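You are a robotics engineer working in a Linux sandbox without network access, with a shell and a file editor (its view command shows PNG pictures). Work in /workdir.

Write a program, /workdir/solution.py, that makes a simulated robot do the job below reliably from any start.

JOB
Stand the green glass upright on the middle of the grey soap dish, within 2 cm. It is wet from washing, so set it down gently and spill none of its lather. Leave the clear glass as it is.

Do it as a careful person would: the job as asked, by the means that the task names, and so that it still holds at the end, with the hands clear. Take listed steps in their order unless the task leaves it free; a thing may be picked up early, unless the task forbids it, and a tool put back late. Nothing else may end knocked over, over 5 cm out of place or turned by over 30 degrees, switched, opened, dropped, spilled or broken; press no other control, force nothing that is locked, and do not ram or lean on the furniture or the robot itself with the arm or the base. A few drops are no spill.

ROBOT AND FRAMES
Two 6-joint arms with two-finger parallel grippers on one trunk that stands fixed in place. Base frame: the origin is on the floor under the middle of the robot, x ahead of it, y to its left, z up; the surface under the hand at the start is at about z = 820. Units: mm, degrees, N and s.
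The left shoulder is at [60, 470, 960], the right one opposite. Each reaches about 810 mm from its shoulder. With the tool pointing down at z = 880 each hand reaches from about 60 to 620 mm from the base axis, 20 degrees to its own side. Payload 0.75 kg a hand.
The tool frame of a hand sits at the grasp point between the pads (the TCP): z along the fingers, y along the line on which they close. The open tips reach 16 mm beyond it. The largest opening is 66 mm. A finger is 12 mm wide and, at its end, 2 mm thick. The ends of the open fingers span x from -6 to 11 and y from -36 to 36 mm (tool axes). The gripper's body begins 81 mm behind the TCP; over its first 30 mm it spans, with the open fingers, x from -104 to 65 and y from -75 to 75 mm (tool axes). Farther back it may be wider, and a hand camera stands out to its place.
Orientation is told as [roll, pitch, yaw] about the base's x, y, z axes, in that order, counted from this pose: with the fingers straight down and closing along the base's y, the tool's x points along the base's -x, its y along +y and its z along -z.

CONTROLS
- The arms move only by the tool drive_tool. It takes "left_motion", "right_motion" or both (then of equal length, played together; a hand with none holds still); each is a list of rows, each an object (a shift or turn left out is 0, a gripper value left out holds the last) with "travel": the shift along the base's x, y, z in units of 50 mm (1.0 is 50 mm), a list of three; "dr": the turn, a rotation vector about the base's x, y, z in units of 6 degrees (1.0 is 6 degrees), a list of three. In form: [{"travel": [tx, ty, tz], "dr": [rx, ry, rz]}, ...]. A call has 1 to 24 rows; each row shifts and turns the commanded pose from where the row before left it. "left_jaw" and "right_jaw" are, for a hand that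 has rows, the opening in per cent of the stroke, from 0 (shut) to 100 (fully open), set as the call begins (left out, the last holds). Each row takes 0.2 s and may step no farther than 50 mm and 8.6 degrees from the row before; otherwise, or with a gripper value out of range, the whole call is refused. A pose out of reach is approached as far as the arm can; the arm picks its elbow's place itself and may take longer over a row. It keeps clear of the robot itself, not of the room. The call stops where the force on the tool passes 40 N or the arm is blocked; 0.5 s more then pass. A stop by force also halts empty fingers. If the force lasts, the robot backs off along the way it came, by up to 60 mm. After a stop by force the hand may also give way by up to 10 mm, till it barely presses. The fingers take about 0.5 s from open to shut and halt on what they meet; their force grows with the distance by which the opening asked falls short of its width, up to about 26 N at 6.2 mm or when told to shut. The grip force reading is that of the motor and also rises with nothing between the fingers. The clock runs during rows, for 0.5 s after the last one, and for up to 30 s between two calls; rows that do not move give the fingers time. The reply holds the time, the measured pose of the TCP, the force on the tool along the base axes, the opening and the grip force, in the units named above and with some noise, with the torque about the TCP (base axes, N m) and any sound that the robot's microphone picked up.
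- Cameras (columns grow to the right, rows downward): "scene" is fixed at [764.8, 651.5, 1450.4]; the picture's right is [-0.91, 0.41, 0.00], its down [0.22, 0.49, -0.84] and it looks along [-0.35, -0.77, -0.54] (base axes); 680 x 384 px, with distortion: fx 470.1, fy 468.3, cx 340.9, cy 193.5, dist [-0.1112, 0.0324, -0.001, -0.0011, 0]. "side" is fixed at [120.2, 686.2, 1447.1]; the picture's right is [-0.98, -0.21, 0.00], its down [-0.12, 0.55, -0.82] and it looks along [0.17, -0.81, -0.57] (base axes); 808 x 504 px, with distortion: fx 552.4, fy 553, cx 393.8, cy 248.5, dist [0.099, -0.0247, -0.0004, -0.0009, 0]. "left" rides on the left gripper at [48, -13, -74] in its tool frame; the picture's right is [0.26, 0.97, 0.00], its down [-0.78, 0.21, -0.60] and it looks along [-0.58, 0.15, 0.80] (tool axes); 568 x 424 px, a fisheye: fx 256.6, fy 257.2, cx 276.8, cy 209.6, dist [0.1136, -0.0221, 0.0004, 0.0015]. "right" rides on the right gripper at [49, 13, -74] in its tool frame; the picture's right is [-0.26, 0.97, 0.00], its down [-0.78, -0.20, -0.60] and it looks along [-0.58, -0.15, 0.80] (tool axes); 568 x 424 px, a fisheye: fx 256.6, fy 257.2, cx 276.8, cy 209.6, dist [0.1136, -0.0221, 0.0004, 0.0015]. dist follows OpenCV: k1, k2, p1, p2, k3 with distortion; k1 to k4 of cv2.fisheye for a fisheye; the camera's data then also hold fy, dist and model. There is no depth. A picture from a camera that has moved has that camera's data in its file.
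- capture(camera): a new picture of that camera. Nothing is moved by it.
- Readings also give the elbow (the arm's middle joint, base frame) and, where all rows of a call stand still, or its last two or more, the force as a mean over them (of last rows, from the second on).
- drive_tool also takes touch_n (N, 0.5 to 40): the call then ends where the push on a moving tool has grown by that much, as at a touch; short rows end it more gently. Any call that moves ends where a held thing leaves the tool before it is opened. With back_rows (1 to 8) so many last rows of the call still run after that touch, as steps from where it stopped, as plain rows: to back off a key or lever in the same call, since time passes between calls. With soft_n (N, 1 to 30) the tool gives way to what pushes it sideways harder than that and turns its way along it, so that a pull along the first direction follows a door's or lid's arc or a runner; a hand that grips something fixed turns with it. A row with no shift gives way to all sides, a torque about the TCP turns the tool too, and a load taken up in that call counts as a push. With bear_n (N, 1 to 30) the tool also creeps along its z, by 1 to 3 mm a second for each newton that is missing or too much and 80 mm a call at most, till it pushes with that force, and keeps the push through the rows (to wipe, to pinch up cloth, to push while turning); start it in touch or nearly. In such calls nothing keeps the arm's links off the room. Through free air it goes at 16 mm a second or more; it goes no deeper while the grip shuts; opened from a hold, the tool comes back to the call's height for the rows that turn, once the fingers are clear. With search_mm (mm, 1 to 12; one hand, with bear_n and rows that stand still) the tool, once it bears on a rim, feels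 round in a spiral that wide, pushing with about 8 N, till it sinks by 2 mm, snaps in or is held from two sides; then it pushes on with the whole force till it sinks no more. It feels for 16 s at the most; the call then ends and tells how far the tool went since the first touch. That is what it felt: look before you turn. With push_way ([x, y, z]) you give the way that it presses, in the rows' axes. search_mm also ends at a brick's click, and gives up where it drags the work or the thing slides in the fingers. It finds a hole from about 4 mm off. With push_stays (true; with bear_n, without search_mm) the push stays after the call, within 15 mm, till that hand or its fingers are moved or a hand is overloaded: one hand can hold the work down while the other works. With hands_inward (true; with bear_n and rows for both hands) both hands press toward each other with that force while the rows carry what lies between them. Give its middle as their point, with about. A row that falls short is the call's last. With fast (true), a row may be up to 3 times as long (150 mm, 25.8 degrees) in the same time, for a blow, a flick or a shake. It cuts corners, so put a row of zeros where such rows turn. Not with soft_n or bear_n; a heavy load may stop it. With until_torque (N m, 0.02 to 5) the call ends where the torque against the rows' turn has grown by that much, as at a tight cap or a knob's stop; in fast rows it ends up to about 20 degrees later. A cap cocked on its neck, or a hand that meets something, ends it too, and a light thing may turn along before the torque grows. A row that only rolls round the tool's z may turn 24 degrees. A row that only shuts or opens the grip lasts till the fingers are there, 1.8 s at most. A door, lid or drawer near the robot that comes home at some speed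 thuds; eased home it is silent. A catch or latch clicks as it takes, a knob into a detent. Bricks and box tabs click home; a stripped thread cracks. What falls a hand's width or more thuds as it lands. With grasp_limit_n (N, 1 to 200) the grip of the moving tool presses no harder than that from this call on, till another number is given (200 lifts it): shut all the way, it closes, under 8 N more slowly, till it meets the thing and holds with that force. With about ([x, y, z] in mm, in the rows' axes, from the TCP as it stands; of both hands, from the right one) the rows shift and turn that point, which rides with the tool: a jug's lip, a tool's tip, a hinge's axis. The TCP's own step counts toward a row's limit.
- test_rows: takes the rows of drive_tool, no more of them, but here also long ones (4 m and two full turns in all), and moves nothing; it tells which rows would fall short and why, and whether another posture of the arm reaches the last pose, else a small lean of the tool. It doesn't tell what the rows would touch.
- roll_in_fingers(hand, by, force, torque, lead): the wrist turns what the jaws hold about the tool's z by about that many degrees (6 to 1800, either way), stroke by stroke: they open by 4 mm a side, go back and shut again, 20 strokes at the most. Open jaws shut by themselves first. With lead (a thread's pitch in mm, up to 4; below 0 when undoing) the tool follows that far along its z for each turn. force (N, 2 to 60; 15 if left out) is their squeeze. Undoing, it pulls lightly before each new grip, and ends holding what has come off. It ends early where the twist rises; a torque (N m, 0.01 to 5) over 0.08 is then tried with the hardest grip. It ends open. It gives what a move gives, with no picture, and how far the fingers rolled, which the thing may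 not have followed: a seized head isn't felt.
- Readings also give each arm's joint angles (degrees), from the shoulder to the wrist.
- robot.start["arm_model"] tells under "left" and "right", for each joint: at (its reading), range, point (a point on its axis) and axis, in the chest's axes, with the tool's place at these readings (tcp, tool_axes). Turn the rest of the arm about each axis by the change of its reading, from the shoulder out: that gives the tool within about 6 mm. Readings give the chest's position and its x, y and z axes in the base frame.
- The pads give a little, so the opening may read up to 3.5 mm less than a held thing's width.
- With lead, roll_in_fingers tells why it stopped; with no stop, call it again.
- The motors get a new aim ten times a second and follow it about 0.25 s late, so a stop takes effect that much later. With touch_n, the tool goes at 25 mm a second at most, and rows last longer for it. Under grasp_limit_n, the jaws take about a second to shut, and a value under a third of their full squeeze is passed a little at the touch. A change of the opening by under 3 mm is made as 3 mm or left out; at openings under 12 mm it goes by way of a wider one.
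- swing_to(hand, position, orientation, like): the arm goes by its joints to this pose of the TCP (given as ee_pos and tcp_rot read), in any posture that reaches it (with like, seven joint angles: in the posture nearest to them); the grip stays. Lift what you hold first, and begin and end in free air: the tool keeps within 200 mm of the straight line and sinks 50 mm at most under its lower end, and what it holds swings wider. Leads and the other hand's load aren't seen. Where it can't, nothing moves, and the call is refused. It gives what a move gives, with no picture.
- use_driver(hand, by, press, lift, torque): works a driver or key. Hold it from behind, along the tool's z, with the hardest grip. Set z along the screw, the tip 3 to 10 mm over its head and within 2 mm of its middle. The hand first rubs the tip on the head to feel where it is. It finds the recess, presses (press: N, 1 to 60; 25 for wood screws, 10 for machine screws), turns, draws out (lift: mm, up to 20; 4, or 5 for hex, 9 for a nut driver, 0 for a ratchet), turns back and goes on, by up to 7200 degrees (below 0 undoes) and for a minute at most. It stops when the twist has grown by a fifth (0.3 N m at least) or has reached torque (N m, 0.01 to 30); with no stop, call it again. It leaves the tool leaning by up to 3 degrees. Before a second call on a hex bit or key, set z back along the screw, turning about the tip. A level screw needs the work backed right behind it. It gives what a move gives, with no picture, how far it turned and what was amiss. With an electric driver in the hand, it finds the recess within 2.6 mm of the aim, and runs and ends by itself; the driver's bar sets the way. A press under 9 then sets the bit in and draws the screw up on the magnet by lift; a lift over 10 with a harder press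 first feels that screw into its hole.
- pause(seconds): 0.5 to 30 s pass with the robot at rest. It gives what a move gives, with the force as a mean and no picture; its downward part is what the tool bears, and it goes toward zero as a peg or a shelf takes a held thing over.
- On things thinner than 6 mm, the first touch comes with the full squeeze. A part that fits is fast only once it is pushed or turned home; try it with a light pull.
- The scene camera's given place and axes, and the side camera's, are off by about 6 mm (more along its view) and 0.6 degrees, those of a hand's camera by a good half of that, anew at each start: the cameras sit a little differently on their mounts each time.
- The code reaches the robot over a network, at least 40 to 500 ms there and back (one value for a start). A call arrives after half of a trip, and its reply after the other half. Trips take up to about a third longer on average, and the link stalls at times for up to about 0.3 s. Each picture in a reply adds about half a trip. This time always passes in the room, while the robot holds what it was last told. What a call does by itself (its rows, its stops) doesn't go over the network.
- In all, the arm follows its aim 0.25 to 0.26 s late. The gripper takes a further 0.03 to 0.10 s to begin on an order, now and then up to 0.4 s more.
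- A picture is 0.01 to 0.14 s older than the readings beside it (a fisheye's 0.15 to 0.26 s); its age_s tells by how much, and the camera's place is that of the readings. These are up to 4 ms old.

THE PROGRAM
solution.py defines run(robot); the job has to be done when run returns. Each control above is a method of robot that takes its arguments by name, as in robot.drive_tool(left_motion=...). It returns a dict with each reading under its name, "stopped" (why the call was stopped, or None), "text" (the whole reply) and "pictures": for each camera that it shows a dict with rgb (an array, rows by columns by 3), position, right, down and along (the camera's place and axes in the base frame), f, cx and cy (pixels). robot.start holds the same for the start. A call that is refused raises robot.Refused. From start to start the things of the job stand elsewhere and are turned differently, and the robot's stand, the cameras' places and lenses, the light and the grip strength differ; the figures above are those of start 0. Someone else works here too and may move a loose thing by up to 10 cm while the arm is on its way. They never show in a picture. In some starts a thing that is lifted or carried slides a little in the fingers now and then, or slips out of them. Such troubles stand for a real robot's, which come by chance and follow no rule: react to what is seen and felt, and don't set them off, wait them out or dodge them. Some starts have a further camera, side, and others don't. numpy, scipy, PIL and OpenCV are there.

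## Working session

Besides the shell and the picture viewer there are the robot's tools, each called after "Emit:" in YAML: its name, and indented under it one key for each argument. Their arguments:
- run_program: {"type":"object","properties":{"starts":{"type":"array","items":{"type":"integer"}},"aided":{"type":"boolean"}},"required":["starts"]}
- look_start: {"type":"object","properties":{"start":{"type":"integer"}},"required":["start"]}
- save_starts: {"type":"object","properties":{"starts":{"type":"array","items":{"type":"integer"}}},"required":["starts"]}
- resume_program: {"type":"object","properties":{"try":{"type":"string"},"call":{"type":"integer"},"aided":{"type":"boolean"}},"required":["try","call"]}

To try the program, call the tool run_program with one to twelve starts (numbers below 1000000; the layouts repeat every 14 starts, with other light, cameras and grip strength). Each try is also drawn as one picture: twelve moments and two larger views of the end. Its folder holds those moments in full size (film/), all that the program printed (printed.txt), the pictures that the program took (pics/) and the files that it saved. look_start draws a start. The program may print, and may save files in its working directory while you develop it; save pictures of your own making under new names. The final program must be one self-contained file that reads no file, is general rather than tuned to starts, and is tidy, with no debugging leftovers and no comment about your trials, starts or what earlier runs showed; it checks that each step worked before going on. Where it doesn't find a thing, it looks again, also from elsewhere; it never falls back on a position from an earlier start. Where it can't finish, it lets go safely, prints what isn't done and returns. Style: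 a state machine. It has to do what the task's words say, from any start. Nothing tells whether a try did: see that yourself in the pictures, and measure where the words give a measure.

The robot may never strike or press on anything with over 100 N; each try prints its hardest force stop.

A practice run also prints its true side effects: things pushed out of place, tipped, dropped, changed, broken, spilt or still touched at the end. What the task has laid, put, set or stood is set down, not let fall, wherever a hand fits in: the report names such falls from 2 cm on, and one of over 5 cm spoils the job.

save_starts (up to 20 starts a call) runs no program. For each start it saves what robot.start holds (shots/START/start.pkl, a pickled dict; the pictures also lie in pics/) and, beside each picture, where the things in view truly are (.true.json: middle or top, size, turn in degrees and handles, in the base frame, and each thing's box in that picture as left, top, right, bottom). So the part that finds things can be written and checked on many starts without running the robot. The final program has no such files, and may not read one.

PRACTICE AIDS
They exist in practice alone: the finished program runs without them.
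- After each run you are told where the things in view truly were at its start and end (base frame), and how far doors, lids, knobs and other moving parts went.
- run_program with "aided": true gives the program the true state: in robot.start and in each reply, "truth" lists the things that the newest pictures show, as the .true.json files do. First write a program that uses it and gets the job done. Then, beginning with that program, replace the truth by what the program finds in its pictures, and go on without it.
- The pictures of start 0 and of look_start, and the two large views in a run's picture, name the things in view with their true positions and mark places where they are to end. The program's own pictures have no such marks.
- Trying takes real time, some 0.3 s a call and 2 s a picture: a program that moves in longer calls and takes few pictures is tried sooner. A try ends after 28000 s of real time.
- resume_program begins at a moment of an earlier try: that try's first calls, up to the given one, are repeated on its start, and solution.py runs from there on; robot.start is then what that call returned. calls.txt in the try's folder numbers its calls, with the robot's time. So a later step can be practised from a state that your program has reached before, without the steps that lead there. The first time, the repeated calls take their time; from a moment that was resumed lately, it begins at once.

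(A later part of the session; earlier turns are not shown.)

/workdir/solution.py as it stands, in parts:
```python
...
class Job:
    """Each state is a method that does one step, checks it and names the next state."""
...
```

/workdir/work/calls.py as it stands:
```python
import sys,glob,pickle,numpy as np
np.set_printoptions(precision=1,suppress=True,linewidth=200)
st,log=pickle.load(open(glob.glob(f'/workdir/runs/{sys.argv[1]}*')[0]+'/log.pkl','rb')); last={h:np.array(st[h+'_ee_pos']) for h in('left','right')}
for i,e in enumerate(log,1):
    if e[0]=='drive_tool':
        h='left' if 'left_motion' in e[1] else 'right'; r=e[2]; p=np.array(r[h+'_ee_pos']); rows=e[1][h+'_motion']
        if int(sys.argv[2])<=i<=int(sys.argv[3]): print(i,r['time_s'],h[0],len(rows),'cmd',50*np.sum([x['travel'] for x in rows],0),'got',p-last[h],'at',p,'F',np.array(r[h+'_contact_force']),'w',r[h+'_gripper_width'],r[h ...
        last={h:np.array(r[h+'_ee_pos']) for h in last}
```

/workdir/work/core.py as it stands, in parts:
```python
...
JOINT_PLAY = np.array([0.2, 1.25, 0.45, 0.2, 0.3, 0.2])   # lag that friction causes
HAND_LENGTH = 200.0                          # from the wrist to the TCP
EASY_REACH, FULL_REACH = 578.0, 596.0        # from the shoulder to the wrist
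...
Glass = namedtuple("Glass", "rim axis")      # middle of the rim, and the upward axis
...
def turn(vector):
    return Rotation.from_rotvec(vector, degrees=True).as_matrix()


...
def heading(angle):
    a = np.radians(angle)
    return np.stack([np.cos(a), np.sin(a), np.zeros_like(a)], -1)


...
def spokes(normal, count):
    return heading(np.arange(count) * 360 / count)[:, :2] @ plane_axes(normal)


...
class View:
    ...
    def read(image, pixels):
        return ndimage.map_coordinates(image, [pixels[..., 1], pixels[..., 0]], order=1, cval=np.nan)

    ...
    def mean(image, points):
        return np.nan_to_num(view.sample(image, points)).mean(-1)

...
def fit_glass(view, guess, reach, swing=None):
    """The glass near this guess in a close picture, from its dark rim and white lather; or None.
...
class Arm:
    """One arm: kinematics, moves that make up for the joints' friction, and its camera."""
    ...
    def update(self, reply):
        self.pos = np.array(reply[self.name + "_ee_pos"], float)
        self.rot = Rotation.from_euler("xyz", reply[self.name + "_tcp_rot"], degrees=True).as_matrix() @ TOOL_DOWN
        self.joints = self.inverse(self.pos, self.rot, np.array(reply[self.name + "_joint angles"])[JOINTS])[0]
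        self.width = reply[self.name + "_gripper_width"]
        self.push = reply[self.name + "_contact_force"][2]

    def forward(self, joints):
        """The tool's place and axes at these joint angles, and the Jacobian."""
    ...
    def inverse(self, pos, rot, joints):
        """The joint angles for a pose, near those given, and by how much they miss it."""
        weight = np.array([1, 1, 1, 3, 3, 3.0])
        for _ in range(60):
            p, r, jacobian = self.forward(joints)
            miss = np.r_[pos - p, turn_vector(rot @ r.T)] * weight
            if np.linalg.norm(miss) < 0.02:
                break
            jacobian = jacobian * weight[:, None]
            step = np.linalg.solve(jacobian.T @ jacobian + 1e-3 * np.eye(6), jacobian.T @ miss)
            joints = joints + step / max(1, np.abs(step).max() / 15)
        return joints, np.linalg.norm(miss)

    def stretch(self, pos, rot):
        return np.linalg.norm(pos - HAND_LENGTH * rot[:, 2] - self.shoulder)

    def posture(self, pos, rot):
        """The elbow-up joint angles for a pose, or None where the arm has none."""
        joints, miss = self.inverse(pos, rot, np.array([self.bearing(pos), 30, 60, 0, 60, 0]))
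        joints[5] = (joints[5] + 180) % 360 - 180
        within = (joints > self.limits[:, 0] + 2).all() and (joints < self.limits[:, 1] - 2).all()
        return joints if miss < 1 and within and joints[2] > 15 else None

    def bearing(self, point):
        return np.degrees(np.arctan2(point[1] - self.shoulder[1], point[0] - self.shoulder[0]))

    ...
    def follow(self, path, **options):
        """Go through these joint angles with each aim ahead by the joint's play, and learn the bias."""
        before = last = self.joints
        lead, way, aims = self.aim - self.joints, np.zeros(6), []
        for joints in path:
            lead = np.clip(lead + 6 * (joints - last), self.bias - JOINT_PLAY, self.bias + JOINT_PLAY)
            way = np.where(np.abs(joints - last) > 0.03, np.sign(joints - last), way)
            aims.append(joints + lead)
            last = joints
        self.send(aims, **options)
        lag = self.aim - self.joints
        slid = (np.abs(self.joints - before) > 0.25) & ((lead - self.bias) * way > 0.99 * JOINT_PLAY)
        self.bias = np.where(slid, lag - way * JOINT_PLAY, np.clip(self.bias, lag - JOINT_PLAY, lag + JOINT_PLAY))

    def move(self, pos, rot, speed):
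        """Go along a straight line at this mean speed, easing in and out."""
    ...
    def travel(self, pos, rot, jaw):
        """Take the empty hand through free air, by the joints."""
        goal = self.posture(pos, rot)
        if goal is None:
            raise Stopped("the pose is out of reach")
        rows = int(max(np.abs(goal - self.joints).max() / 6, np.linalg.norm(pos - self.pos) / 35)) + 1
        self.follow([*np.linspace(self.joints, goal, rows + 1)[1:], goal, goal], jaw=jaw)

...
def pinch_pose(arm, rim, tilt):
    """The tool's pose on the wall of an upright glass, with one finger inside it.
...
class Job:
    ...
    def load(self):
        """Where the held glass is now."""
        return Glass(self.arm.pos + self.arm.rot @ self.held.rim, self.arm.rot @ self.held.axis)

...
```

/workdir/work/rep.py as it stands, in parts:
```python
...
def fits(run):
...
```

```bash
cd /workdir/work; cat ../runs/016_start9/trace.txt | sed 's/TRUE dish.*//' | cut -c1-140 | head -24; echo;  cat ../runs/016_start13/trace.txt | sed 's/TRUE dish.*//' | cut -c1-140 | head -120; python calls.py 016_start20 1 10 | cut -c1-170;  grep -m3 TRUE ../runs/016_start20/trace.txt ../runs/016_start34/trace.txt
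```

```text
   0.0 SURVEY
   0.0 PLAN
   3.9 APPROACH right [ 316.5 -158.  1030.1] w 66.1 tilt 35 elbow 84
  11.8   cap 4 right  TRUE glass [761.0, -399.0, 857.0] tilt 0 
  11.8    glass q0.91 mid [ 760.3 -398.7  852. ] axis [-0.3 -0.8] d [-1.9  6.7 -5. ]
  11.8 STRADDLE right [ 687.  -395.   932.4] w 36.1 tilt 35 elbow 67
  16.5   cap 8 right  TRUE glass [761.0, -399.0, 857.0] tilt 0 
  16.5    glass q0.90 mid [ 760.9 -398.7  852.6] axis [-0.1 -0.5] d [0.7 0.2 0.6]
  19.4 GRIP right [ 737.2 -370.4  866.3] w 36.1 tilt 35 elbow 50
  21.8 LIFT right [ 737.7 -370.6  868.7] w 9.5 tilt 35 elbow 49
  21.8    held [ 11.4  41.1 -11.9] [ 31.6  11.9 -46.3]
  24.5   cap 14 right  TRUE glass [743.0, -402.0, 897.0] tilt 10 
  24.5    glass q0.86 mid [ 743.2 -402.4  891.5] axis [-7.7 -1.2] d [-9.2 -1.  -1.9]
  24.5 CARRY right [ 723.6 -373.5  907. ] w 8.0 tilt 35 elbow 52
  30.9   cap 17 right  TRUE glass [392.0, -10.0, 912.0] tilt 5 
  30.9    glass q0.81 mid [391.5 -11.3 908.6] axis [ 0.2 -3. ] d [-0.4 -0.8  0.9]
  30.9 ALIGN right [359.   -5.1 924.6] w 8.0 tilt 35 elbow 88
  30.9    goal [390. -10. 820.] held [  3.9  36.2 -16.9] [ 25.1   9.1 -50.7] off [ -2.3   0.6 -52. ]
  32.9 LOWER right [355.6  -3.9 914.9] w 8.0 tilt 35 elbow 89
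  32.9    goal [390. -10. 820.] held [  3.9  36.2 -16.9] [ 25.1   9.1 -50.7] off [  1.1  -0.6 -42.3]
  43.0 RELEASE right [358.2  -5.9 870.5] w 8.0 tilt 35 elbow 92
  43.0    off [ 1.5 -1.4 -2.1]
  48.2 PLAN right [342.1 -45.7 952.6] w 36.1 tilt 35 elbow 98
  53.0 APPROACH left [ 302.6  313.8 1069.5] w 66.1 tilt 0 elbow 103

   0.0 SURVEY
   0.0 PLAN
   3.5 APPROACH right [ 311.9 -168.  1085.3] w 66.1 tilt 40 elbow 76
  11.6   cap 4 right  TRUE glass [761.0, -395.0, 857.0] tilt 0 
  11.6    glass q0.86 mid [ 762.3 -397.6  857.1] axis [-1.7 -0.7] d [-6.8 -4.1  0.1]
  11.6 STRADDLE right [ 688.8 -385.3  928.2] w 36.0 tilt 40 elbow 71
  16.3   cap 8 right  TRUE glass [759.0, -396.0, 859.0] tilt 5 
  16.3    glass q0.82 mid [ 757.9 -397.9  859. ] axis [-3.6 -1.6] d [-5.7 -0.9  1.9]
  19.9 GRIP right [ 733.2 -368.2  875.5] w 36.0 tilt 40 elbow 59
  22.3 LIFT right [ 732.8 -368.9  875. ] w 8.8 tilt 40 elbow 59
  22.3    held [ 9.8 41.7 -8.5] [ 32.9  11.6 -45.4]
  24.7   cap 14 right  TRUE glass [772.0, -394.0, 862.0] tilt 3 
  24.7    glass q0.88 mid [ 752.3 -393.9  881.9] axis [ -5.2 -17.5] d [ -7.   -5.3 -15.9]
  24.7 ALIGN right [ 733.6 -369.   912.8] w 11.5 tilt 40 elbow 55
  24.7    goal [ 755.5 -399.   822. ] held [-6.9 39.3 -2. ] [ 21.6  22.6 -48. ] off [  6.    2.2 -29.7]
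  27.1   STOP stopped in row 1 (right hand): the held thing left the tool; the commanded pose is now the measured one | time_s: 27.1
left_ee_pos: [297.8, 311.2, 1068.0]
left_tcp_rot: [-0.8, -0.4, 0.1]
left_contact_force: [5.1, -2.2, 4.6]
left_ft_torque: [0.18, 0.42, 0.02]
left_gripper_width: 66.1
left_gripper_force: 0.1
left_joint angles: [33.4, -14.3, 0.0, 103.9, 0.4, 89.7, 33.5]
left_elbow: [45.8, 479.1, 1265.1]
ri
  27.1 RECOVER right [ 734.3 -369.5  916.1] w 0.0 tilt 40 elbow 55
  30.4 PLAN right [ 701.5 -381.5  979.7] w 0.0 tilt 40 elbow 68
  30.4 APPROACH right [ 701.5 -381.5  979.7] w 0.0 tilt 30 elbow 68
  32.2   cap 20 right  TRUE glass [775.0, -392.0, 857.0] tilt 0 
  32.2    glass q0.89 mid [ 776.6 -393.8  857.1] axis [-1.5 -0.5] d [23.  10.3  0.1]
  32.2 PLAN right [ 682.3 -393.2  953.2] w 36.0 tilt 30 elbow 62
  32.2 APPROACH right [ 682.3 -393.2  953.2] w 36.0 tilt 40 elbow 62
  34.8   cap 23 right  TRUE glass [775.0, -392.0, 857.0] tilt 0 
  34.8    glass q0.86 mid [ 776.2 -394.5  857.3] axis [-1.7 -0.7] d [-0.5 -0.9  0.2]
  34.8 STRADDLE right [ 697.9 -384.2  936.8] w 36.0 tilt 40 elbow 69
  39.7   cap 27 right  TRUE glass [775.0, -392.0, 857.0] tilt 0 
  39.7    glass q0.82 mid [ 775.2 -394.1  856.6] axis [-2. -1.] d [-1.2  0.3 -0.8]
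  43.1   cap 31 right  TRUE glass [770.0, -394.0, 860.0] tilt 7 
  43.1    glass q0.76 mid [ 770.1 -396.4  860. ] axis [-6.8 -2.1] d [-8.3 -3.   3.1]
  46.6   cap 35 right  TRUE glass [768.0, -394.0, 861.0] tilt 10 
  46.6    glass q0.83 mid [ 768.6 -397.1  861.1] axis [-9.8 -2.6] d [-3.5 -1.   0.8]
  48.6 GRIP right [ 741.4 -368.8  877.8] w 36.0 tilt 40 elbow 55
  51.6 LIFT right [ 740.9 -370.   878.4] w 7.3 tilt 40 elbow 55
  51.6    held [ 8.9 40.  -8.9] [ 28.5   8.7 -48.9]
  54.0   cap 40 right  TRUE glass [763.0, -395.0, 890.0] tilt 13 
  54.0    glass q0.80 mid [ 762.5 -397.3  890.4] axis [-11.7  -5.8] d [-4.2 -0.7 -3.2]
  54.0 CARRY right [ 738.1 -370.2  910.3] w 6.6 tilt 40 elbow 53
  57.3   STOP stopped in row 4 (right hand): the held thing left the tool; the commanded pose is now the measured one | time_s: 57.3
left_ee_pos: [297.5, 311.1, 1067.4]
left_tcp_rot: [-0.8, -0.5, 0.0]
left_contact_force: [1.8, -0.4, 0.5]
left_ft_torque: [0.0, 0.1, -0.01]
left_gripper_width: 66.1
left_gripper_force: 0.0
left_joint angles: [33.5, -14.5, 0.0, 104.2, 0.4, 89.5, 33.5]
left_elbow: [46.0, 479.9, 1265.1]
rig
  57.3 RECOVER right [ 706.6 -339.3  920. ] w 0.0 tilt 40 elbow 64
  60.8 PLAN right [ 671.2 -354.9  975.9] w 0.0 tilt 40 elbow 74
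  60.8 APPROACH right [ 671.2 -354.9  975.9] w 0.0 tilt 20 elbow 74
  63.0   cap 46 right  TRUE glass [774.0, -373.0, 857.0] tilt 0 
  63.0    glass q0.00 NONE
  63.0    glass q0.85 mid [ 775.2 -373.5  856.8] axis [-1.3 -0.4] d [48.7 -4.7 -0.2]
  63.0 PLAN right [ 664.2 -363.1  957.4] w 36.0 tilt 20 elbow 53
  63.0 APPROACH right [ 664.2 -363.1  957.4] w 36.0 tilt 40 elbow 53
  66.5   cap 50 right  TRUE glass [774.0, -373.0, 857.0] tilt 0 
  66.5    glass q0.87 mid [ 775.4 -375.3  857.2] axis [-1.6 -0.7] d [-0.  -2.   0.4]
  66.5 STRADDLE right [ 694.6 -367.4  938.4] w 36.0 tilt 40 elbow 70
  71.5   cap 54 right  TRUE glass [773.0, -373.0, 858.0] tilt 2 
  71.5    glass q0.80 mid [ 772.9 -374.9  857.8] axis [-2.6 -1.2] d [-3.2 -0.   0.5]
  75.1 GRIP right [ 748.4 -347.5  870.6] w 36.0 tilt 40 elbow 49
  77.5 LIFT right [ 748.8 -348.2  870.8] w 10.1 tilt 40 elbow 49
  77.5    held [ 13.   40.6 -11.3] [ 33.5  11.5 -45. ]
  80.1   cap 60 right  TRUE glass [756.0, -376.0, 894.0] tilt 16 
  80.1    glass q0.86 mid [ 757.  -377.7  893.3] axis [-14.7  -8.1] d [-11.4  -4.   -1.6]
  80.1 ALIGN right [ 735.7 -350.4  906.7] w 7.7 tilt 40 elbow 52
  80.1    goal [ 771.2 -375.7  820.7] held [  3.4  37.3 -17.9] [ 21.1   9.2 -52.5] off [ 17.4   3.6 -34.8]
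  87.2 LOWER right [ 714.1 -355.   931.8] w 7.0 tilt 40 elbow 43
  87.2    goal [ 771.2 -375.7  820.7] held [  3.4  37.3 -17.9] [ 21.1   9.2 -52.5] off [ 39.    8.2 -59.9]
  94.7 RELEASE right [ 673.5 -357.8  871.7] w 7.0 tilt 40 elbow 67
  94.7    off [-79.6 -11.   -0.2]
  99.9 PLAN right [ 673.8 -366.7  968.8] w 36.8 tilt 40 elbow 58
  99.9 APPROACH right [ 673.8 -366.7  968.8] w 36.8 tilt 0 elbow 58
 103.2   cap 73 right  TRUE glass [696.0, -382.0, 857.0] tilt 0 
 103.2    glass q0.89 mid [ 698.  -382.8  856.5] axis [-1.8 -0.5] d [ 7.   4.4 -1.3]
 103.2 STRADDLE right [ 601.8 -405.3  935.8] w 36.8 tilt 0 elbow 67
 110.0   cap 77 right  TRUE glass [696.0, -382.0, 857.0] tilt 0 
 110.0    glass q0.00 NONE
 113.2 APPROACH right [ 385.6 -426.3  927.2] w 36.8 tilt 0 elbow 128
 115.2   cap 81 right  TRUE glass [696.0, -382.0, 857.0] tilt 0 
 115.2    glass q0.00 NONE
 115.2    glass q0.00 NONE
 115.2 SURVEY right [ 246.6 -444.1  836.9] w 36.8 tilt 0 elbow 160
 115.2   cap 84 scene  TRUE glass [696.0, -382.0, 857.0] tilt 0 
 115.2   cap 85 right  TRUE glass [696.0, -382.0, 857.0] tilt 0 
 115.2   cap 86 left  TRUE glass [696.0, -382.0, 857.0] tilt 0 
 115.2   cap 87 side  TRUE glass [696.0, -382.0, 857.0] tilt 0 
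 115.2 PLAN right [ 246.4 -444.2  836.8] w 36.8 tilt 0 elbow 160
 115.2 APPROACH right [ 246.4 -444.2  836.8] w 36.8 tilt 10 elbow 160
 120.5   cap 89 right  TRUE glass [696.0, -382.0, 857.0] tilt 0 
 120.5    glass q0.00 NONE
 120.5    glass q0.00 NONE
 120.5 SEARCH right [ 245.8 -444.3  836.8] w 36.8 tilt 10 elbow 160
 124.8 SURVEY right [ 245.7 -444.   836.7] w 65.8 tilt 10 elbow 160
 124.8   cap 94 scene  TRUE glass [696.0, -382.0, 857.0] tilt 0 
 124.8   cap 95 right  TRUE glass [696.0, -382.0, 857.0] tilt 0 
 124.8   cap 96 left  TRUE glass [696.0, -382.0, 857.0] tilt 0 
 124.8   cap 97 side  TRUE glass [696.0, -382.0, 857.0] tilt 0 
 124.8 PLAN right [ 245.7 -444.3  836.9] w 65.8 tilt 10 elbow 160
 124.8 APPROACH right [ 245.7 -444.3  836.9] w 65.8 tilt 10 elbow 160
 132.8   cap 99 right  TRUE glass [696.0, -382.0, 857.0] tilt 0 
 132.8    glass q0.49 mid [ 695.8 -379.   854. ] axis [-0.8 -0.4] d [-12.7   2.7  -3. ]
 132.8 PLAN right [ 475.7 -290.8 1051.3] w 37.8 tilt 10 elbow 80
 132.8 APPROACH right [ 475.7 -290.8 1051.3] w 37.8 tilt 0 elbow 80
 135.6   cap 102 right  TRUE glass [696.0, -382.0, 857.0] tilt 0 
 135.6    glass q0.38 NONE
 135.6    glass q0.38 NONE
 135.6 SEARCH right [ 527.2 -206.5 1126. ] w 37.8 tilt 0 elbow 18
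 144.7 SURVEY right [ 339.3 -236.4 1070.7] w 65.8 tilt 0 elbow 93
 144.7   cap 107 scene  TRUE glass [696.0, -382.0, 857.0] tilt 0 
1 3.8 l 10 cmd [-48.2 242.3  65.5] got [-47.3 239.8  69.4] at [ 299.5  310.5 1067.8] F [12.3 -8.3  6.4] w 66.0 0.2 100
2 8.2 r 18 cmd [211.4 -26.9 -73.1] got [205.6 -28.8 -73.6] at [ 553.4 -261.6  989.9] F [-18.3  -6.7  -4. ] w 36.0 0.1 55
3 12.6 r 18 cmd [ 157.4 -142.3  -60.4] got [ 159.8 -139.8  -63.3] at [ 713.2 -401.4  926.6] F [-21.7  -1.3   0.9] w 36.0 0.0 55
6 15.2 r 5 cmd [ 15.   27.8 -22.6] got [ 14.9  24.8 -23.8] at [ 728.1 -376.6  902.8] F [-22.1  -3.2   1.2] w 36.0 0.0 
7 17.8 r 9 cmd [ 35.6  11.7 -43.8] got [ 42.8   9.5 -13. ] at [ 770.9 -367.1  889.8] F [-28.9  -2.8  11.5] w 36.4 2.5 
10 21.0 r 9 cmd [-58.3 -24.2  90. ] got [-63.8 -18.2  38.9] at [ 707.1 -385.3  928.7] F [27.3  2.4 -2.2] w 36.0 0.0 
../runs/016_start20/trace.txt:  12.6   cap 4 right  TRUE glass [786.0, -393.0, 857.0] tilt 0 TRUE dish [422.0, 159.0, 832.0]
../runs/016_start20/trace.txt:  17.8   cap 8 right  TRUE glass [818.0, -386.0, 857.0] tilt 0 TRUE dish [422.0, 159.0, 832.0]
../runs/016_start20/trace.txt:  22.4   cap 12 right  TRUE glass [818.0, -386.0, 857.0] tilt 0 TRUE dish [422.0, 159.0, 832.0]
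../runs/016_start34/trace.txt:  11.6   cap 4 right  TRUE glass [786.0, -393.0, 857.0] tilt 0 TRUE dish [422.0, 159.0, 832.0]
../runs/016_start34/trace.txt:  15.9   cap 8 right  TRUE glass [819.0, -385.0, 857.0] tilt 0 TRUE dish [422.0, 159.0, 832.0]
../runs/016_start34/trace.txt:  19.9   cap 12 right  TRUE glass [819.0, -385.0, 857.0] tilt 0 TRUE dish [422.0, 159.0, 832.0]
```

```bash
cd /workdir/work; python calls.py 016_start13 54 82 | cut -c1-170; cat lag.py; python rep.py 015_start6,016_start20,016_start13 4,8,14,27,31,35,40,54,60 0.75
```

```text
56 73.6 r 3 cmd [-1.6 -3.7 22.9] got [-4.6  0.2 -7.8] at [ 748.5 -347.2  868.6] F [24.5  2.7 -3.2] w 36.0 0.4 
57 75.1 r 3 cmd [-0.6  3.2  5. ] got [-0.1 -0.3  2. ] at [ 748.4 -347.5  870.6] F [33.3  3.1 -4.9] w 36.0 0.3 
58 77.5 r 8 cmd [ -0.4  -1.9 -12.5] got [ 0.4 -0.7  0.2] at [ 748.8 -348.2  870.8] F [-5.8 -0.9  0.4] w 10.1 15.7 0
59 80.1 r 9 cmd [-14.7  -2.1  52.2] got [-13.3  -2.1  35.6] at [ 735.5 -350.3  906.4] F [30.2  3.4 -5.7] w 7.7 16.3 
62 82.9 r 4 cmd [2.8 2.3 5.6] got [ 0.8  2.4 24.9] at [ 736.3 -347.9  931.3] F [-14.5  -2.9  -3.3] w 7.3 14.9 
63 85.0 r 6 cmd [ -1.3  -7.2 -22.3] got [ -3.1  -3.5 -42.5] at [ 733.2 -351.4  888.8] F [32.2  5.2 -3.3] w 7.3 14.4 
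64 87.2 r 7 cmd [-22.6   0.6  43.3] got [-19.1  -3.6  43. ] at [ 714.1 -355.   931.8] F [ 7.8  1.8 -7.9] w 7.0 14.3 
65 90.7 r 13 cmd [-42.7  -5.1 -89.6] got [-46.2  -3.8 -56.3] at [ 667.9 -358.8  875.5] F [-18.2  -2.7   1.4] w 7.0 14.6 
66 92.0 r 2 cmd [ 1.2  0.4 -3.8] got [ 2.4  0.5 -3.4] at [ 670.3 -358.3  872.1] F [-20.8  -3.4  -0.2] w 7.0 14.7 
67 93.3 r 2 cmd [ 1.1  0.4 -3.8] got [ 1.7  0.6 -0.2] at [ 672.  -357.7  871.9] F [-21.3  -2.7   0.7] w 7.0 14.7 
68 94.7 r 2 cmd [ 1.1  0.4 -3.9] got [ 1.5 -0.1 -0.2] at [ 673.5 -357.8  871.7] F [-20.7  -3.3   6. ] w 7.0 14.3 
69 95.9 r 2 cmd [-3.9 -2.3 22.1] got [-3.8  0.  -1.2] at [ 669.7 -357.8  870.5] F [24.2  3.7 -1.5] w 6.6 13.4 0
70 97.3 r 3 cmd [5.4 2.  0.4] got [4.1 0.7 6.6] at [ 673.8 -357.1  877.1] F [-11.3  -1.8  -4. ] w 36.8 0.0 55
71 99.9 r 9 cmd [ -4.1 -11.8 108.6] got [ 0.  -9.6 91.7] at [ 673.8 -366.7  968.8] F [ 1.5  0.3 -7.3] w 36.8 0.0 
72 103.2 r 12 cmd [-72.5 -37.9 -44.3] got [-72.1 -38.3 -33. ] at [ 601.7 -405.   935.8] F [23.1  2.5 -0.5] w 36.8 0.0 55
75 106.0 r 6 cmd [-45.5   4.  -37. ] got [-48.    0.6 -33.2] at [ 553.7 -404.4  902.6] F [20.8  2.5 -1.1] w 36.8 0.0 
76 110.0 r 16 cmd [-135.3  -19.2  -80.3] got [-130.9  -16.5  -61.1] at [ 422.8 -420.9  841.5] F [15.8  2.5  0.8] w 36.0 0.0 
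79 113.2 r 9 cmd [-35.5  -5.8  90.6] got [-37.2  -5.4  85.7] at [ 385.6 -426.3  927.2] F [13.4  0.3 -2.9] w 36.8 0.0 
80 115.2 r 16 cmd [-393.9  -49.4 -194.2] got [-138.9  -17.7  -90.2] at [ 246.7 -444.   837. ] F [12.5  3.9 -5.3] w 36.8 0.0 55
import sys,glob,pickle; from core import *
np.set_printoptions(precision=2,suppress=True,linewidth=200)
for run in sys.argv[1:]:
  st,log=pickle.load(open(glob.glob(f'/workdir/runs/{run}*')[0]+'/log.pkl','rb'))
  class F: start=st
  for h in('right','left'):
    a=Arm(F,h); p,R=a.pos,a.rot; aim=a.joints; D=[]
    for e in log:
        if e[0]=='drive_tool' and h+'_motion' in e[1]:
            q0=a.joints; aims=[aim]
            for r in e[1][h+'_motion']:
                p=p+50*np.array(r['travel']); R=turn(6*np.array(r['dr']))@R; aim=a.inverse(p,R,aim)[0]; aims.append(aim)
            a.update(e[2])
            if e[2]['stopped']: p,R,aim=a.pos,a.rot,a.joints; continue
            D.append((aim-a.joints,a.joints-q0,aims[-1]-aims[-2],a.width,len(aims)-1,a.joints))
    for j in range(6):
        o=f'{run} {h} j{j}'
        for s in(1,-1):
            L=[d[0][j] for d in D if s*d[1][j]>0.5 and s*d[2][j]>0]
            if L: o+=f' | {s:+d}: n {len(L)} '+str(np.percentile(L,[10,50,90]))
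        print(o)
    if len(sys.argv)==2:
        for d in D[:34]: print(d[4],'lag',d[0],'moved',d[1])
13
```

View /workdir/work/o.png

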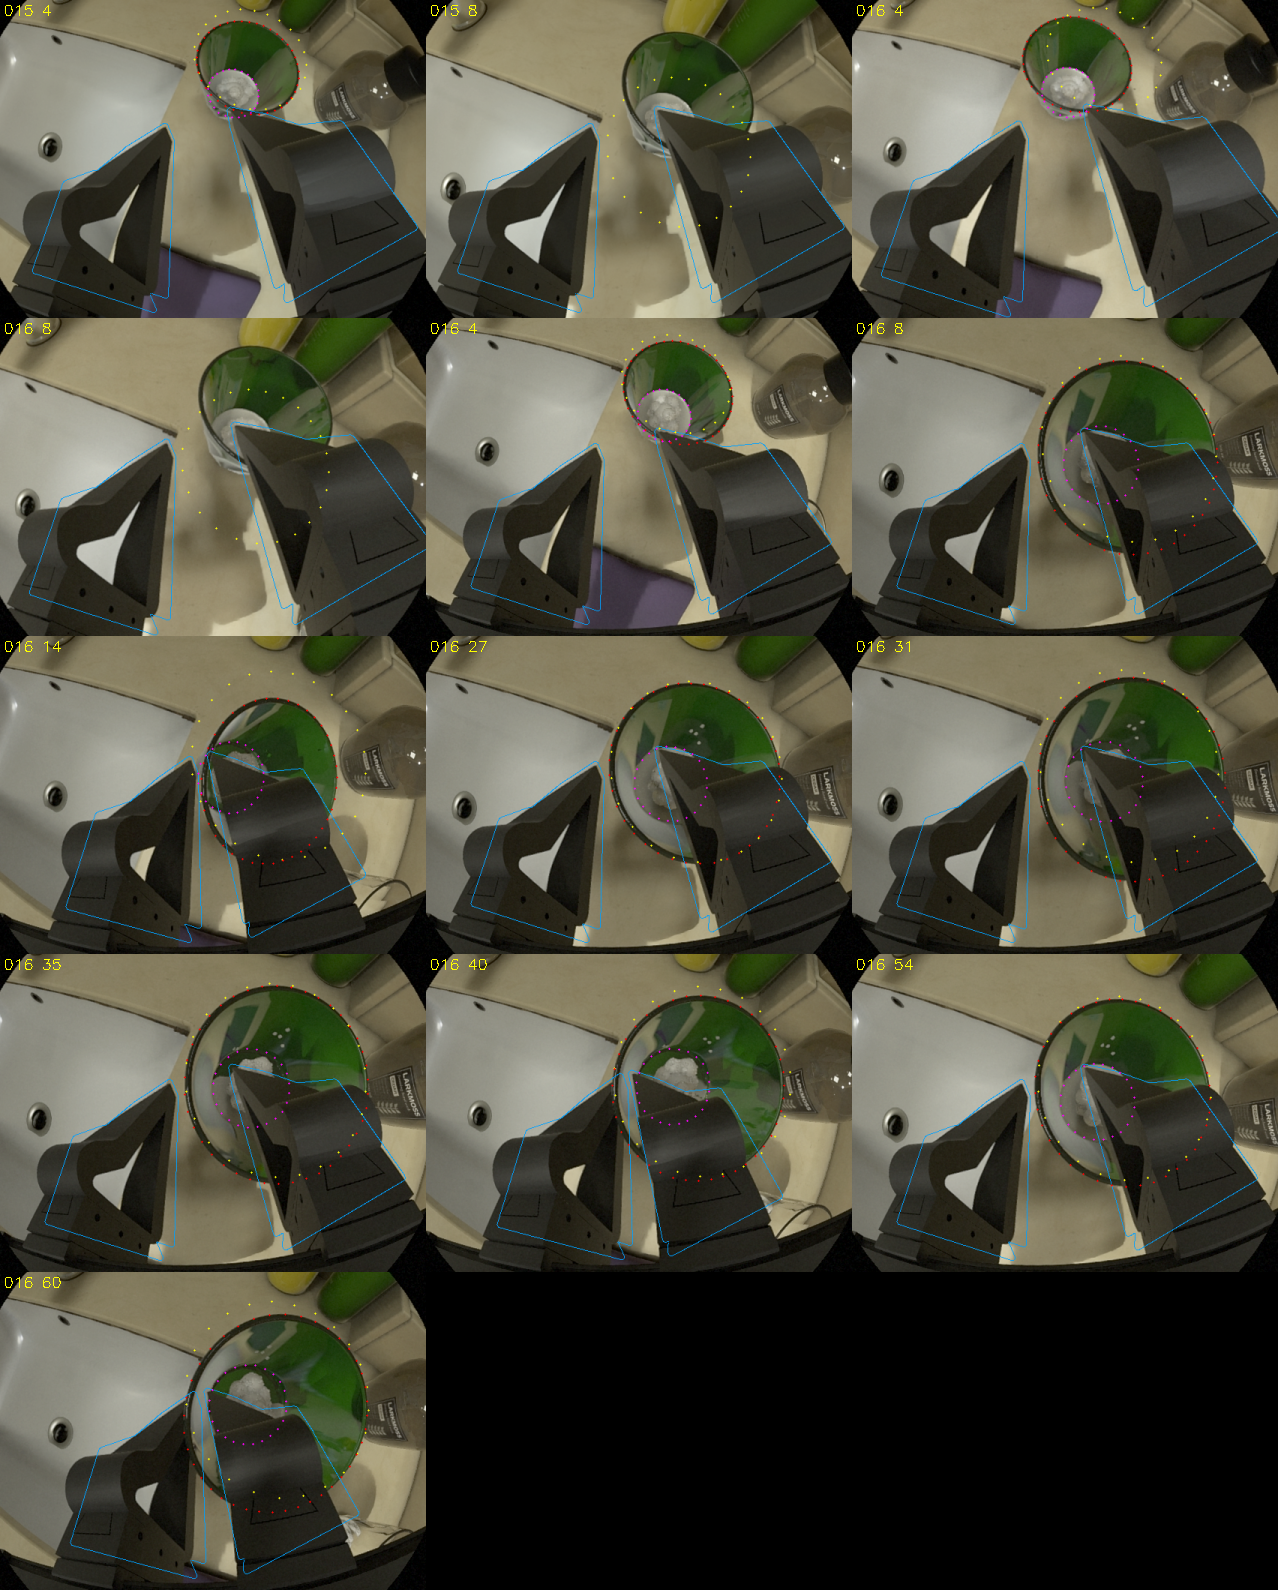

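```bash
cd /workdir/work; cat > t11.py <<'EOF'
from rep import *
np.set_printoptions(precision=1,suppress=True,linewidth=200)
st,log=pickle.load(open(glob.glob('/workdir/runs/016_start13*')[0]+'/log.pkl','rb'))
class F: start=st
a=Arm(F,'right'); print(a.limits.T, a.pivots, a.hinges, a.zero, a.tool[0])
for e in range(0,70,10):
    q=np.array([0,60,e,0,0,0.]); p,R,J=a.forward(q); print(e, round(a.stretch(p,R),1), end='; ')
print()
for run,K in (('016_start13',(8,31,35,54)),('015_start7',(8,)),('015_start6',(8,)),('016_start20',(8,)),('016_start34',(8,))):
  for k,kind,v,guess,reach,old,tr,arm in fits(run):
    if k in K and kind=='fit_glass':
        g=fit_glass(v,Glass(*guess),60)
        if g is None: print(run,k,None); continue
        P=(g.rim+spokes(g.axis,720)*41.2-arm.pos)@arm.rot; P=P[P[:,0]<P[:,0].mean()]
        print(run,k,'elbow',arm.joints[2].round(),'stretch',arm.stretch(arm.pos,arm.rot).round(),[P[np.abs(P[:,1]-y).argmin()] for y in (18,24,30,36)],'pos',arm.pos)
EOF
python t11.py | sed 's/array//g'; python lag.py 016_start13 | tail -46 | head -8;  python - <<'EOF'
import sys,glob,pickle; sys.path.insert(0,'/workdir/work'); from core import *
np.set_printoptions(precision=2,suppress=True,linewidth=200)
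st,log=pickle.load(open(glob.glob(f'/workdir/runs/016_start13*')[0]+'/log.pkl','rb'))
class F: start=st
h='right'; a=Arm(F,h); p,R=a.pos,a.rot; aim=a.joints
for i,e in enumerate(log,1):
    if e[0]=='drive_tool' and h+'_motion' in e[1]:
        q0=a.joints
        for r in e[1][h+'_motion']:
            p=p+50*np.array(r['travel']); R=turn(6*np.array(r['dr']))@R; aim=a.inverse(p,R,aim)[0]
        a.update(e[2])
        if e[2]['stopped']: p,R,aim=a.pos,a.rot,a.joints
        if 50<i<80: print(i,'lag',aim-a.joints,'moved',a.joints-q0,'q',a.joints[1:3],e[2]['text'][-120:].replace('\n',' ') if i in (62,63) else '')
EOF
```

```text
[[-175. -104.    2. -175. -105. -175.]
 [ 175.   70.  178.  175.  126.  175.]] [[  60.  -470.1  911.8]
 [  60.  -470.1  959.9]
 [ 122.4 -395.2 1249.8]
 [ 249.5 -242.5 1273.2]
 [ 313.  -166.2 1284.8]
 [ 312.4 -167.1 1180.1]] [[ 0.   0.   1. ]
 [-0.8  0.6  0. ]
 [-0.8  0.6  0. ]
 [ 0.6  0.8  0.1]
 [-0.8  0.6 -0. ]
 [-0.  -0.  -1. ]] [50.2  7.4 75.9 -0.1 97.3 50.1] [ 311.9 -167.9 1085.1]
0 602.7; 10 605.5; 20 603.8; 30 597.4; 40 586.5; 50 571.2; 60 551.5; 
016_start13 8 elbow 56.0 stretch 560.0 [([-18.7,  18.1, -37.2]), ([-21.8,  24. , -38. ]), ([-24.1,  30.1, -38.1]), ([-25.6,  36. , -37.7])] pos [ 738.9 -368.2  874.4]
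016_start13 31 elbow 49.0 stretch 574.0 [([-21. ,  18.1, -40.2]), ([-24.1,  24.1, -41. ]), ([-26.2,  29.9, -41.1]), ([-27.6,  36.2, -40.7])] pos [ 752.  -365.3  871.8]
016_start13 35 elbow 53.0 stretch 566.0 [([-19.4,  17.9, -33.5]), ([-22.5,  24. , -34.2]), ([-24.6,  30.1, -34.3]), ([-25.8,  36.1, -34. ])] pos [ 744.2 -368.9  874.7]
016_start13 54 elbow 47.0 stretch 576.0 [([-19.7,  17.9, -34.9]), ([-22.7,  24. , -35.5]), ([-24.8,  30.1, -35.4]), ([-26. ,  36.1, -34.7])] pos [ 753.2 -347.3  876.2]
015_start7 8 elbow 52.0 stretch 568.0 [([-18.5,  18. , -30.6]), ([-21.4,  24.1, -30.9]), ([-23.2,  30. , -30.8]), ([-24.2,  36. , -30.2])] pos [ 703.9 -370.3  867.6]
015_start6 8 elbow 41.0 stretch 585.0 [([-7.2, 18. ,  7.8]), ([-11.6,  23.9,   6.2]), ([-14.9,  29.9,   5.5]), ([-17.3,  35.9,   5.6])] pos [ 771.5 -366.4  889.6]
016_start20 8 elbow 41.0 stretch 586.0 [([-7. , 18. ,  7.9]), ([-11.3,  23.9,   6.3]), ([-14.6,  29.9,   5.6]), ([-17.1,  35.9,   5.7])] pos [ 770.7 -366.7  889.8]
016_start34 8 elbow 41.0 stretch 586.0 [([-7.1, 17.9,  7.9]), ([-11.4,  23.9,   6.3]), ([-14.6,  29.9,   5.8]), ([-17. ,  35.9,   6. ])] pos [ 772.2 -367.2  890. ]
16 lag [-0.45  1.05 -1.06  1.45 -0.24 -0.59] moved [-23.95  14.61  -1.57   7.74 -33.67  47.13]
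16 lag [-0.46  0.01  0.18  2.56 -1.44 -2.19] moved [-21.17  13.65  -3.14   6.74 -28.21  42.14]
3 lag [-0.18  0.33 -0.18  2.87 -1.37 -3.  ] moved [-0.01  2.75 -1.95  2.05 -2.66 -1.76]
9 lag [-0.14  0.95 -0.89  2.45 -0.04 -2.12] moved [  1.06  11.37 -12.92  -1.36   0.62   1.45]
3 lag [-0.34 -2.45  0.37  2.69 -1.23 -2.42] moved [-0.31 -0.05  1.6   0.57  0.26  0.05]
3 lag [-0.14 -2.26  0.1   2.71 -1.07 -2.63] moved [ 0.4  -1.1   0.64 -0.57 -0.75  0.02]
8 lag [-0.37 -0.96 -0.49  3.42 -0.74 -3.29] moved [ 0.03 -0.05  0.13 -0.51 -0.02  0.86]
8 lag [-0.27 -3.12 -0.06  2.23 -1.15 -2.37] moved [-0.1  -1.74 -3.71 -1.36  6.08  2.4 ]
52 lag [ 0.34  1.27 -1.07 -0.79  0.34  0.57] moved [ 0.43  5.77 -6.23 -0.01  0.69 -0.25] q [41.71 63.29] 
53 lag [ 0.24  1.67 -1.53 -0.17  1.22  0.59] moved [  0.96  12.68 -15.85  -2.93   1.75   3.28] q [54.4  47.45] 
56 lag [-0.08 -1.58  0.09  0.07 -0.08  0.21] moved [-0.15  0.14  0.68  1.03  0.74 -0.33] q [54.54 48.13] 
57 lag [ 0.24 -1.87  0.17 -0.07 -0.15  0.27] moved [ 0.08 -0.46  0.64 -0.41 -0.62  0.08] q [54.08 48.77] 
58 lag [ 0.09 -0.5  -0.59  0.02  0.62  0.26] moved [-0.05 -0.11  0.31  0.11 -0.47  0.15] q [53.97 49.07] 
59 lag [ 0.14 -2.57  0.78  0.16 -0.31 -0.13] moved [-0.02 -5.51  3.26 -0.93  3.04  1.63] q [48.46 52.33] 
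62 lag [ 0.15  1.89 -4.78 -0.17  2.11  0.47] moved [  1.36  13.42 -34.79  -8.42  30.6    5.99] q [61.88 17.54] 's z of: [0.0, -30.0] chest position: [0.0, -0.1, 959.9] chest axes: [[1.0, 0.0, 0.0], [0.0, 1.0, 0.0], [0.0, 0.0, 1.0]]
63 lag [-0.17 -0.67 -3.16 -0.19  1.79  0.31] moved [-0.17  0.98  5.25 -0.21 -3.16  0.37] q [62.86 22.79]  z of: [20.0, -320.0] chest position: [0.0, -0.1, 959.9] chest axes: [[1.0, 0.0, 0.0], [0.0, 1.0, 0.0], [0.0, 0.0, 1.0]]
64 lag [ 0.22 -2.84  1.11 -0.04 -1.01 -0.28] moved [  0.01 -14.02  19.85   0.08  -8.71  -0.74] q [48.84 42.64] 
65 lag [ 0.07  1.35 -1.3  -0.17  0.19 -0.09] moved [  0.21  -8.25  25.77   1.55 -15.72  -2.07] q [40.59 68.4 ] 
66 lag [ 0.02  1.17 -0.91  0.11  0.04 -0.4 ] moved [ 0.05  0.74 -0.66 -0.15 -0.13  0.14] q [41.33 67.74] 
67 lag [ 0.06  1.45 -0.77 -0.11 -0.14  0.19] moved [-0.04  0.28 -0.39  0.35 -0.1  -0.77] q [41.61 67.35] 
68 lag [ 0.09  1.74 -0.62  0.07 -0.44 -0.03] moved [-0.02  0.25 -0.39 -0.04 -0.    0.04] q [41.86 66.96] 
69 lag [-0.06 -0.92  0.13 -0.24 -0.09 -0.02] moved [ 0.08 -0.84  1.9   0.06 -1.32 -0.1 ] q [41.02 68.86] 
70 lag [-0.05  0.16 -0.81  0.12  0.36 -0.27] moved [ 0.07 -0.05 -0.96 -0.32  0.15  0.24] q [40.97 67.9 ] 
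71 lag [-0.05 -2.34  0.93 -0.36 -0.66  0.3 ] moved [-0.84 -4.53 -9.94 -1.3  14.85  1.03] q [36.44 57.96] 
72 lag [ 0.5  -1.96  1.88 -1.87 -1.52  1.23] moved [ -1.79  -3.87   8.83  -3.67  13.19 -53.93] q [32.57 66.79] 
75 lag [ 0.94 -1.25  1.35 -2.23 -1.97  1.72] moved [  0.82  -8.09  20.25  -0.27 -12.91  -2.68] q [24.48 87.04] 
76 lag [ 0.84  1.78  1.14 -3.37 -2.38  3.83] moved [  0.14 -15.71  39.24   0.12 -26.23  -0.74] q [  8.77 126.29] 
79 lag [ 0.85  0.16  2.07 -2.38 -3.02  2.73] moved [ -0.46 -17.56   1.59   0.7   14.87   0.35] q [ -8.79 127.88] 
```

```bash
cd /workdir/work; cat > replay.py <<'EOF'
"""replay a run's own solution.py against its logged replies, printing the bias"""
import sys,glob,pickle,numpy as np,importlib.util,os
d=glob.glob(f'/workdir/runs/{sys.argv[1]}*')[0]; lo,hi=int(sys.argv[2]),int(sys.argv[3])
sp=importlib.util.spec_from_file_location('sol',d+'/solution.py'); S=importlib.util.module_from_spec(sp); sp.loader.exec_module(S)
st,log=pickle.load(open(d+'/log.pkl','rb')); np.set_printoptions(precision=2,suppress=True,linewidth=200)
class R:
    start=st; i=0
    class Refused(Exception): pass
    def nxt(s,name):
        while log[s.i][0]!=name: s.i+=1
        s.i+=1
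        if s.i>hi: sys.exit()
        return log[s.i-1][2]
    def drive_tool(s,**k): return s.nxt('drive_tool')
    def capture(s,**k): return s.nxt('capture')
r=R(); f=S.Arm.follow
def follow(a,path,**o):
    f(a,path,**o)
    if r.i>=lo: print(r.i,a.name[0],'goal',path[-1],'aim',a.aim,'q',a.joints,'bias',a.bias)
S.Arm.follow=follow
S.Job(r).run()
EOF
python replay.py 016_start13 53 80
```

```text
ALIGN was stopped: stopped in row 1 (right hand): the held thing left the tool; the commanded pose is now the measured one
CARRY was stopped: stopped in row 4 (right hand): the held thing left the tool; the commanded pose is now the measured one
53 r goal [  7.71  54.8   46.99  13.67  38.21 141.24] aim [  8.05  56.07  45.92  12.88  38.55 141.81] q [  7.81  54.4   47.45  13.05  37.33 141.22] bias [ 0.04  0.42 -1.08  0.03  0.92  0.39]
56 r goal [  7.74  53.79  48.85  13.93  37.38 140.91] aim [  7.58  52.96  48.22  14.16  38.   141.1 ] q [  7.66  54.54  48.13  14.08  38.08 140.89] bias [ 0.04 -0.33 -0.36 -0.13  0.22  0.41]
57 r goal [  7.74  53.79  48.84  13.93  37.39 140.91] aim [  7.98  52.21  48.93  13.6   37.31 141.24] q [  7.74  54.08  48.77  13.67  37.46 140.97] bias [ 0.04 -0.62 -0.28  0.13  0.15  0.41]
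59 r goal [  7.69  47.75  52.94  13.08  39.27 142.01] aim [  7.8   45.89  53.11  13.01  39.72 142.62] q [  7.67  48.46  52.33  12.85  40.03 142.75] bias [ 0.04 -1.32  0.33  0.36 -0.61 -0.33]
62 r goal [  8.94  67.33  10.21   4.07  74.41 149.45] aim [  9.18  65.1   10.09   4.23  74.1  149.32] q [  9.03  61.88  17.54   4.43  70.63 148.74] bias [-0.05  1.97 -7.   -0.    3.16  0.38]
63 r goal [  8.94  67.3   10.26   4.07  74.37 149.45] aim [  8.69  70.52   2.81   3.86  77.74 150.03] q [  8.86  62.86  22.79   4.22  67.48 149.11] bias [ -0.05   6.41 -19.53  -0.16   9.96   0.72]
64 r goal [  8.94  73.04  -1.33   3.96  80.28 149.89] aim [  9.09  78.2  -21.31   3.6   90.54 150.41] q [  8.87  48.84  42.64   4.3   58.77 148.38] bias [  0.02  30.61 -63.5   -0.5   31.47   2.24]
65 r goal [  8.94  65.38  18.38   4.24  68.38 148.98] aim [  9.15  97.24 -44.66   3.94  99.55 151.01] q [  9.09  40.59  68.4    5.85  43.05 146.3 ] bias [   0.02   55.4  -113.52   -2.11   56.8     4.91]
71 r goal [  8.5   27.13  76.61   5.71  46.81 145.62] aim [  8.32  81.28 -36.46   3.48 103.92 150.33] q [  8.37  36.44  57.96   4.45  56.5  146.89] bias [  0.15  46.09 -94.87  -1.16  47.12   3.64]
72 r goal [ 7.14 40.11 49.08  0.11 78.81 89.61] aim [  7.08  87.45 -46.24  -1.25 126.23  93.05] q [ 6.59 32.57 66.79  0.78 69.69 92.96] bias [   0.7    53.64 -112.58   -1.83   56.24    0.29]
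75 r goal [ 7.45 44.63 47.08  0.11 76.3  89.61] aim [  8.35  99.52 -65.96  -1.92 132.83  89.7 ] q [ 7.41 24.48 87.04  0.51 56.77 90.27] bias [   0.74   73.79 -152.55   -2.23   75.76   -0.37]
76 r goal [ 7.46 49.94 48.    0.11 70.06 89.6 ] aim [   8.4   124.98 -105.     -2.32  146.11   89.03] q [  7.55   8.77 126.29   0.63  30.54  89.54] bias [   0.74  114.96 -230.83   -2.75  115.27   -0.31]
79 r goal [  7.41  -5.49 123.77   0.51  47.4   89.62] aim [   7.94  108.22 -107.51   -2.44  162.97   89.51] q [  7.09  -8.79 127.88   1.32  45.41  89.89] bias [   1.05  118.26 -234.94   -3.56  117.26   -0.57]
80 r goal [ 7.45 42.51 44.98  0.11 80.51 89.62] aim [   8.7   162.02 -190.41   -3.65  198.07   88.84] q [  6.29 -19.96 160.05   3.41  27.67  86.44] bias [   2.2   180.74 -350.01   -6.86  170.1     2.2 ]
```

```bash
cd /workdir/work; python - <<'EOF'
s=open('core.py').read()
def rep(a,b):
    global s
    assert s.count(a)==1,a
    s=s.replace(a,b)
rep('''            joints = joints + step / max(1, np.abs(step).max() / 15)
''','''            joints = joints + step / max(1, np.abs(step).max() / 15)
            joints[2] = max(joints[2], LEAST_ELBOW)
''')
rep('''        self.bias = np.where(slid, lag - way * JOINT_PLAY, np.clip(self.bias, lag - JOINT_PLAY, lag + JOINT_PLAY))
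''','''        bias = np.where(slid, lag - way * JOINT_PLAY, np.clip(self.bias, lag - JOINT_PLAY, lag + JOINT_PLAY))
        self.bias = np.clip(bias, -2, 2)
''')
rep('HAND_LENGTH = 200.0 ','LEAST_ELBOW = 17.0                           # bend of the elbow; the arm is straight at 10\nHAND_LENGTH = 200.0 ')
rep('and joints[2] > 15 ','')
open('core.py','w').write(s)
EOF
cat > exp1.py <<'EOF'

def run(robot):
    np.set_printoptions(precision=1,suppress=True,linewidth=200)
    a=Arm(robot,'right'); last={}
    u=a.update
    def upd(r): u(r); last['F']=np.array(r['right_contact_force'])
    a.update=upd
    pos,rot=pinch_pose(a,np.array([770.,-350,970]),50)
    out=heading(a.bearing(pos-200*rot[:,2]))
    def at(R):
        p=pos.copy()
        for _ in range(5): p=p+out*(R-a.stretch(p,rot))
        return p
    a.travel(at(540),rot,55)
    for speed,Rs in ((15,(570,580,586,591,595,598,601,603,601,598,595,591,586,580,570,540)),(40,(595,540,600,540,603,540))):
      for R in Rs:
        s=''
        try: a.move(at(R),rot,speed)
        except Stopped as e: s=str(e)[:90]
        print(R,'R %.1f'%a.stretch(a.pos,a.rot),'el %.1f'%a.joints[2],'F',last['F'],'miss',a.pos-at(R),'lag',(a.aim-a.joints)[1:3],s)
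EOF
cat core.py exp1.py > ../solution.py
```

```text
(no output)
```

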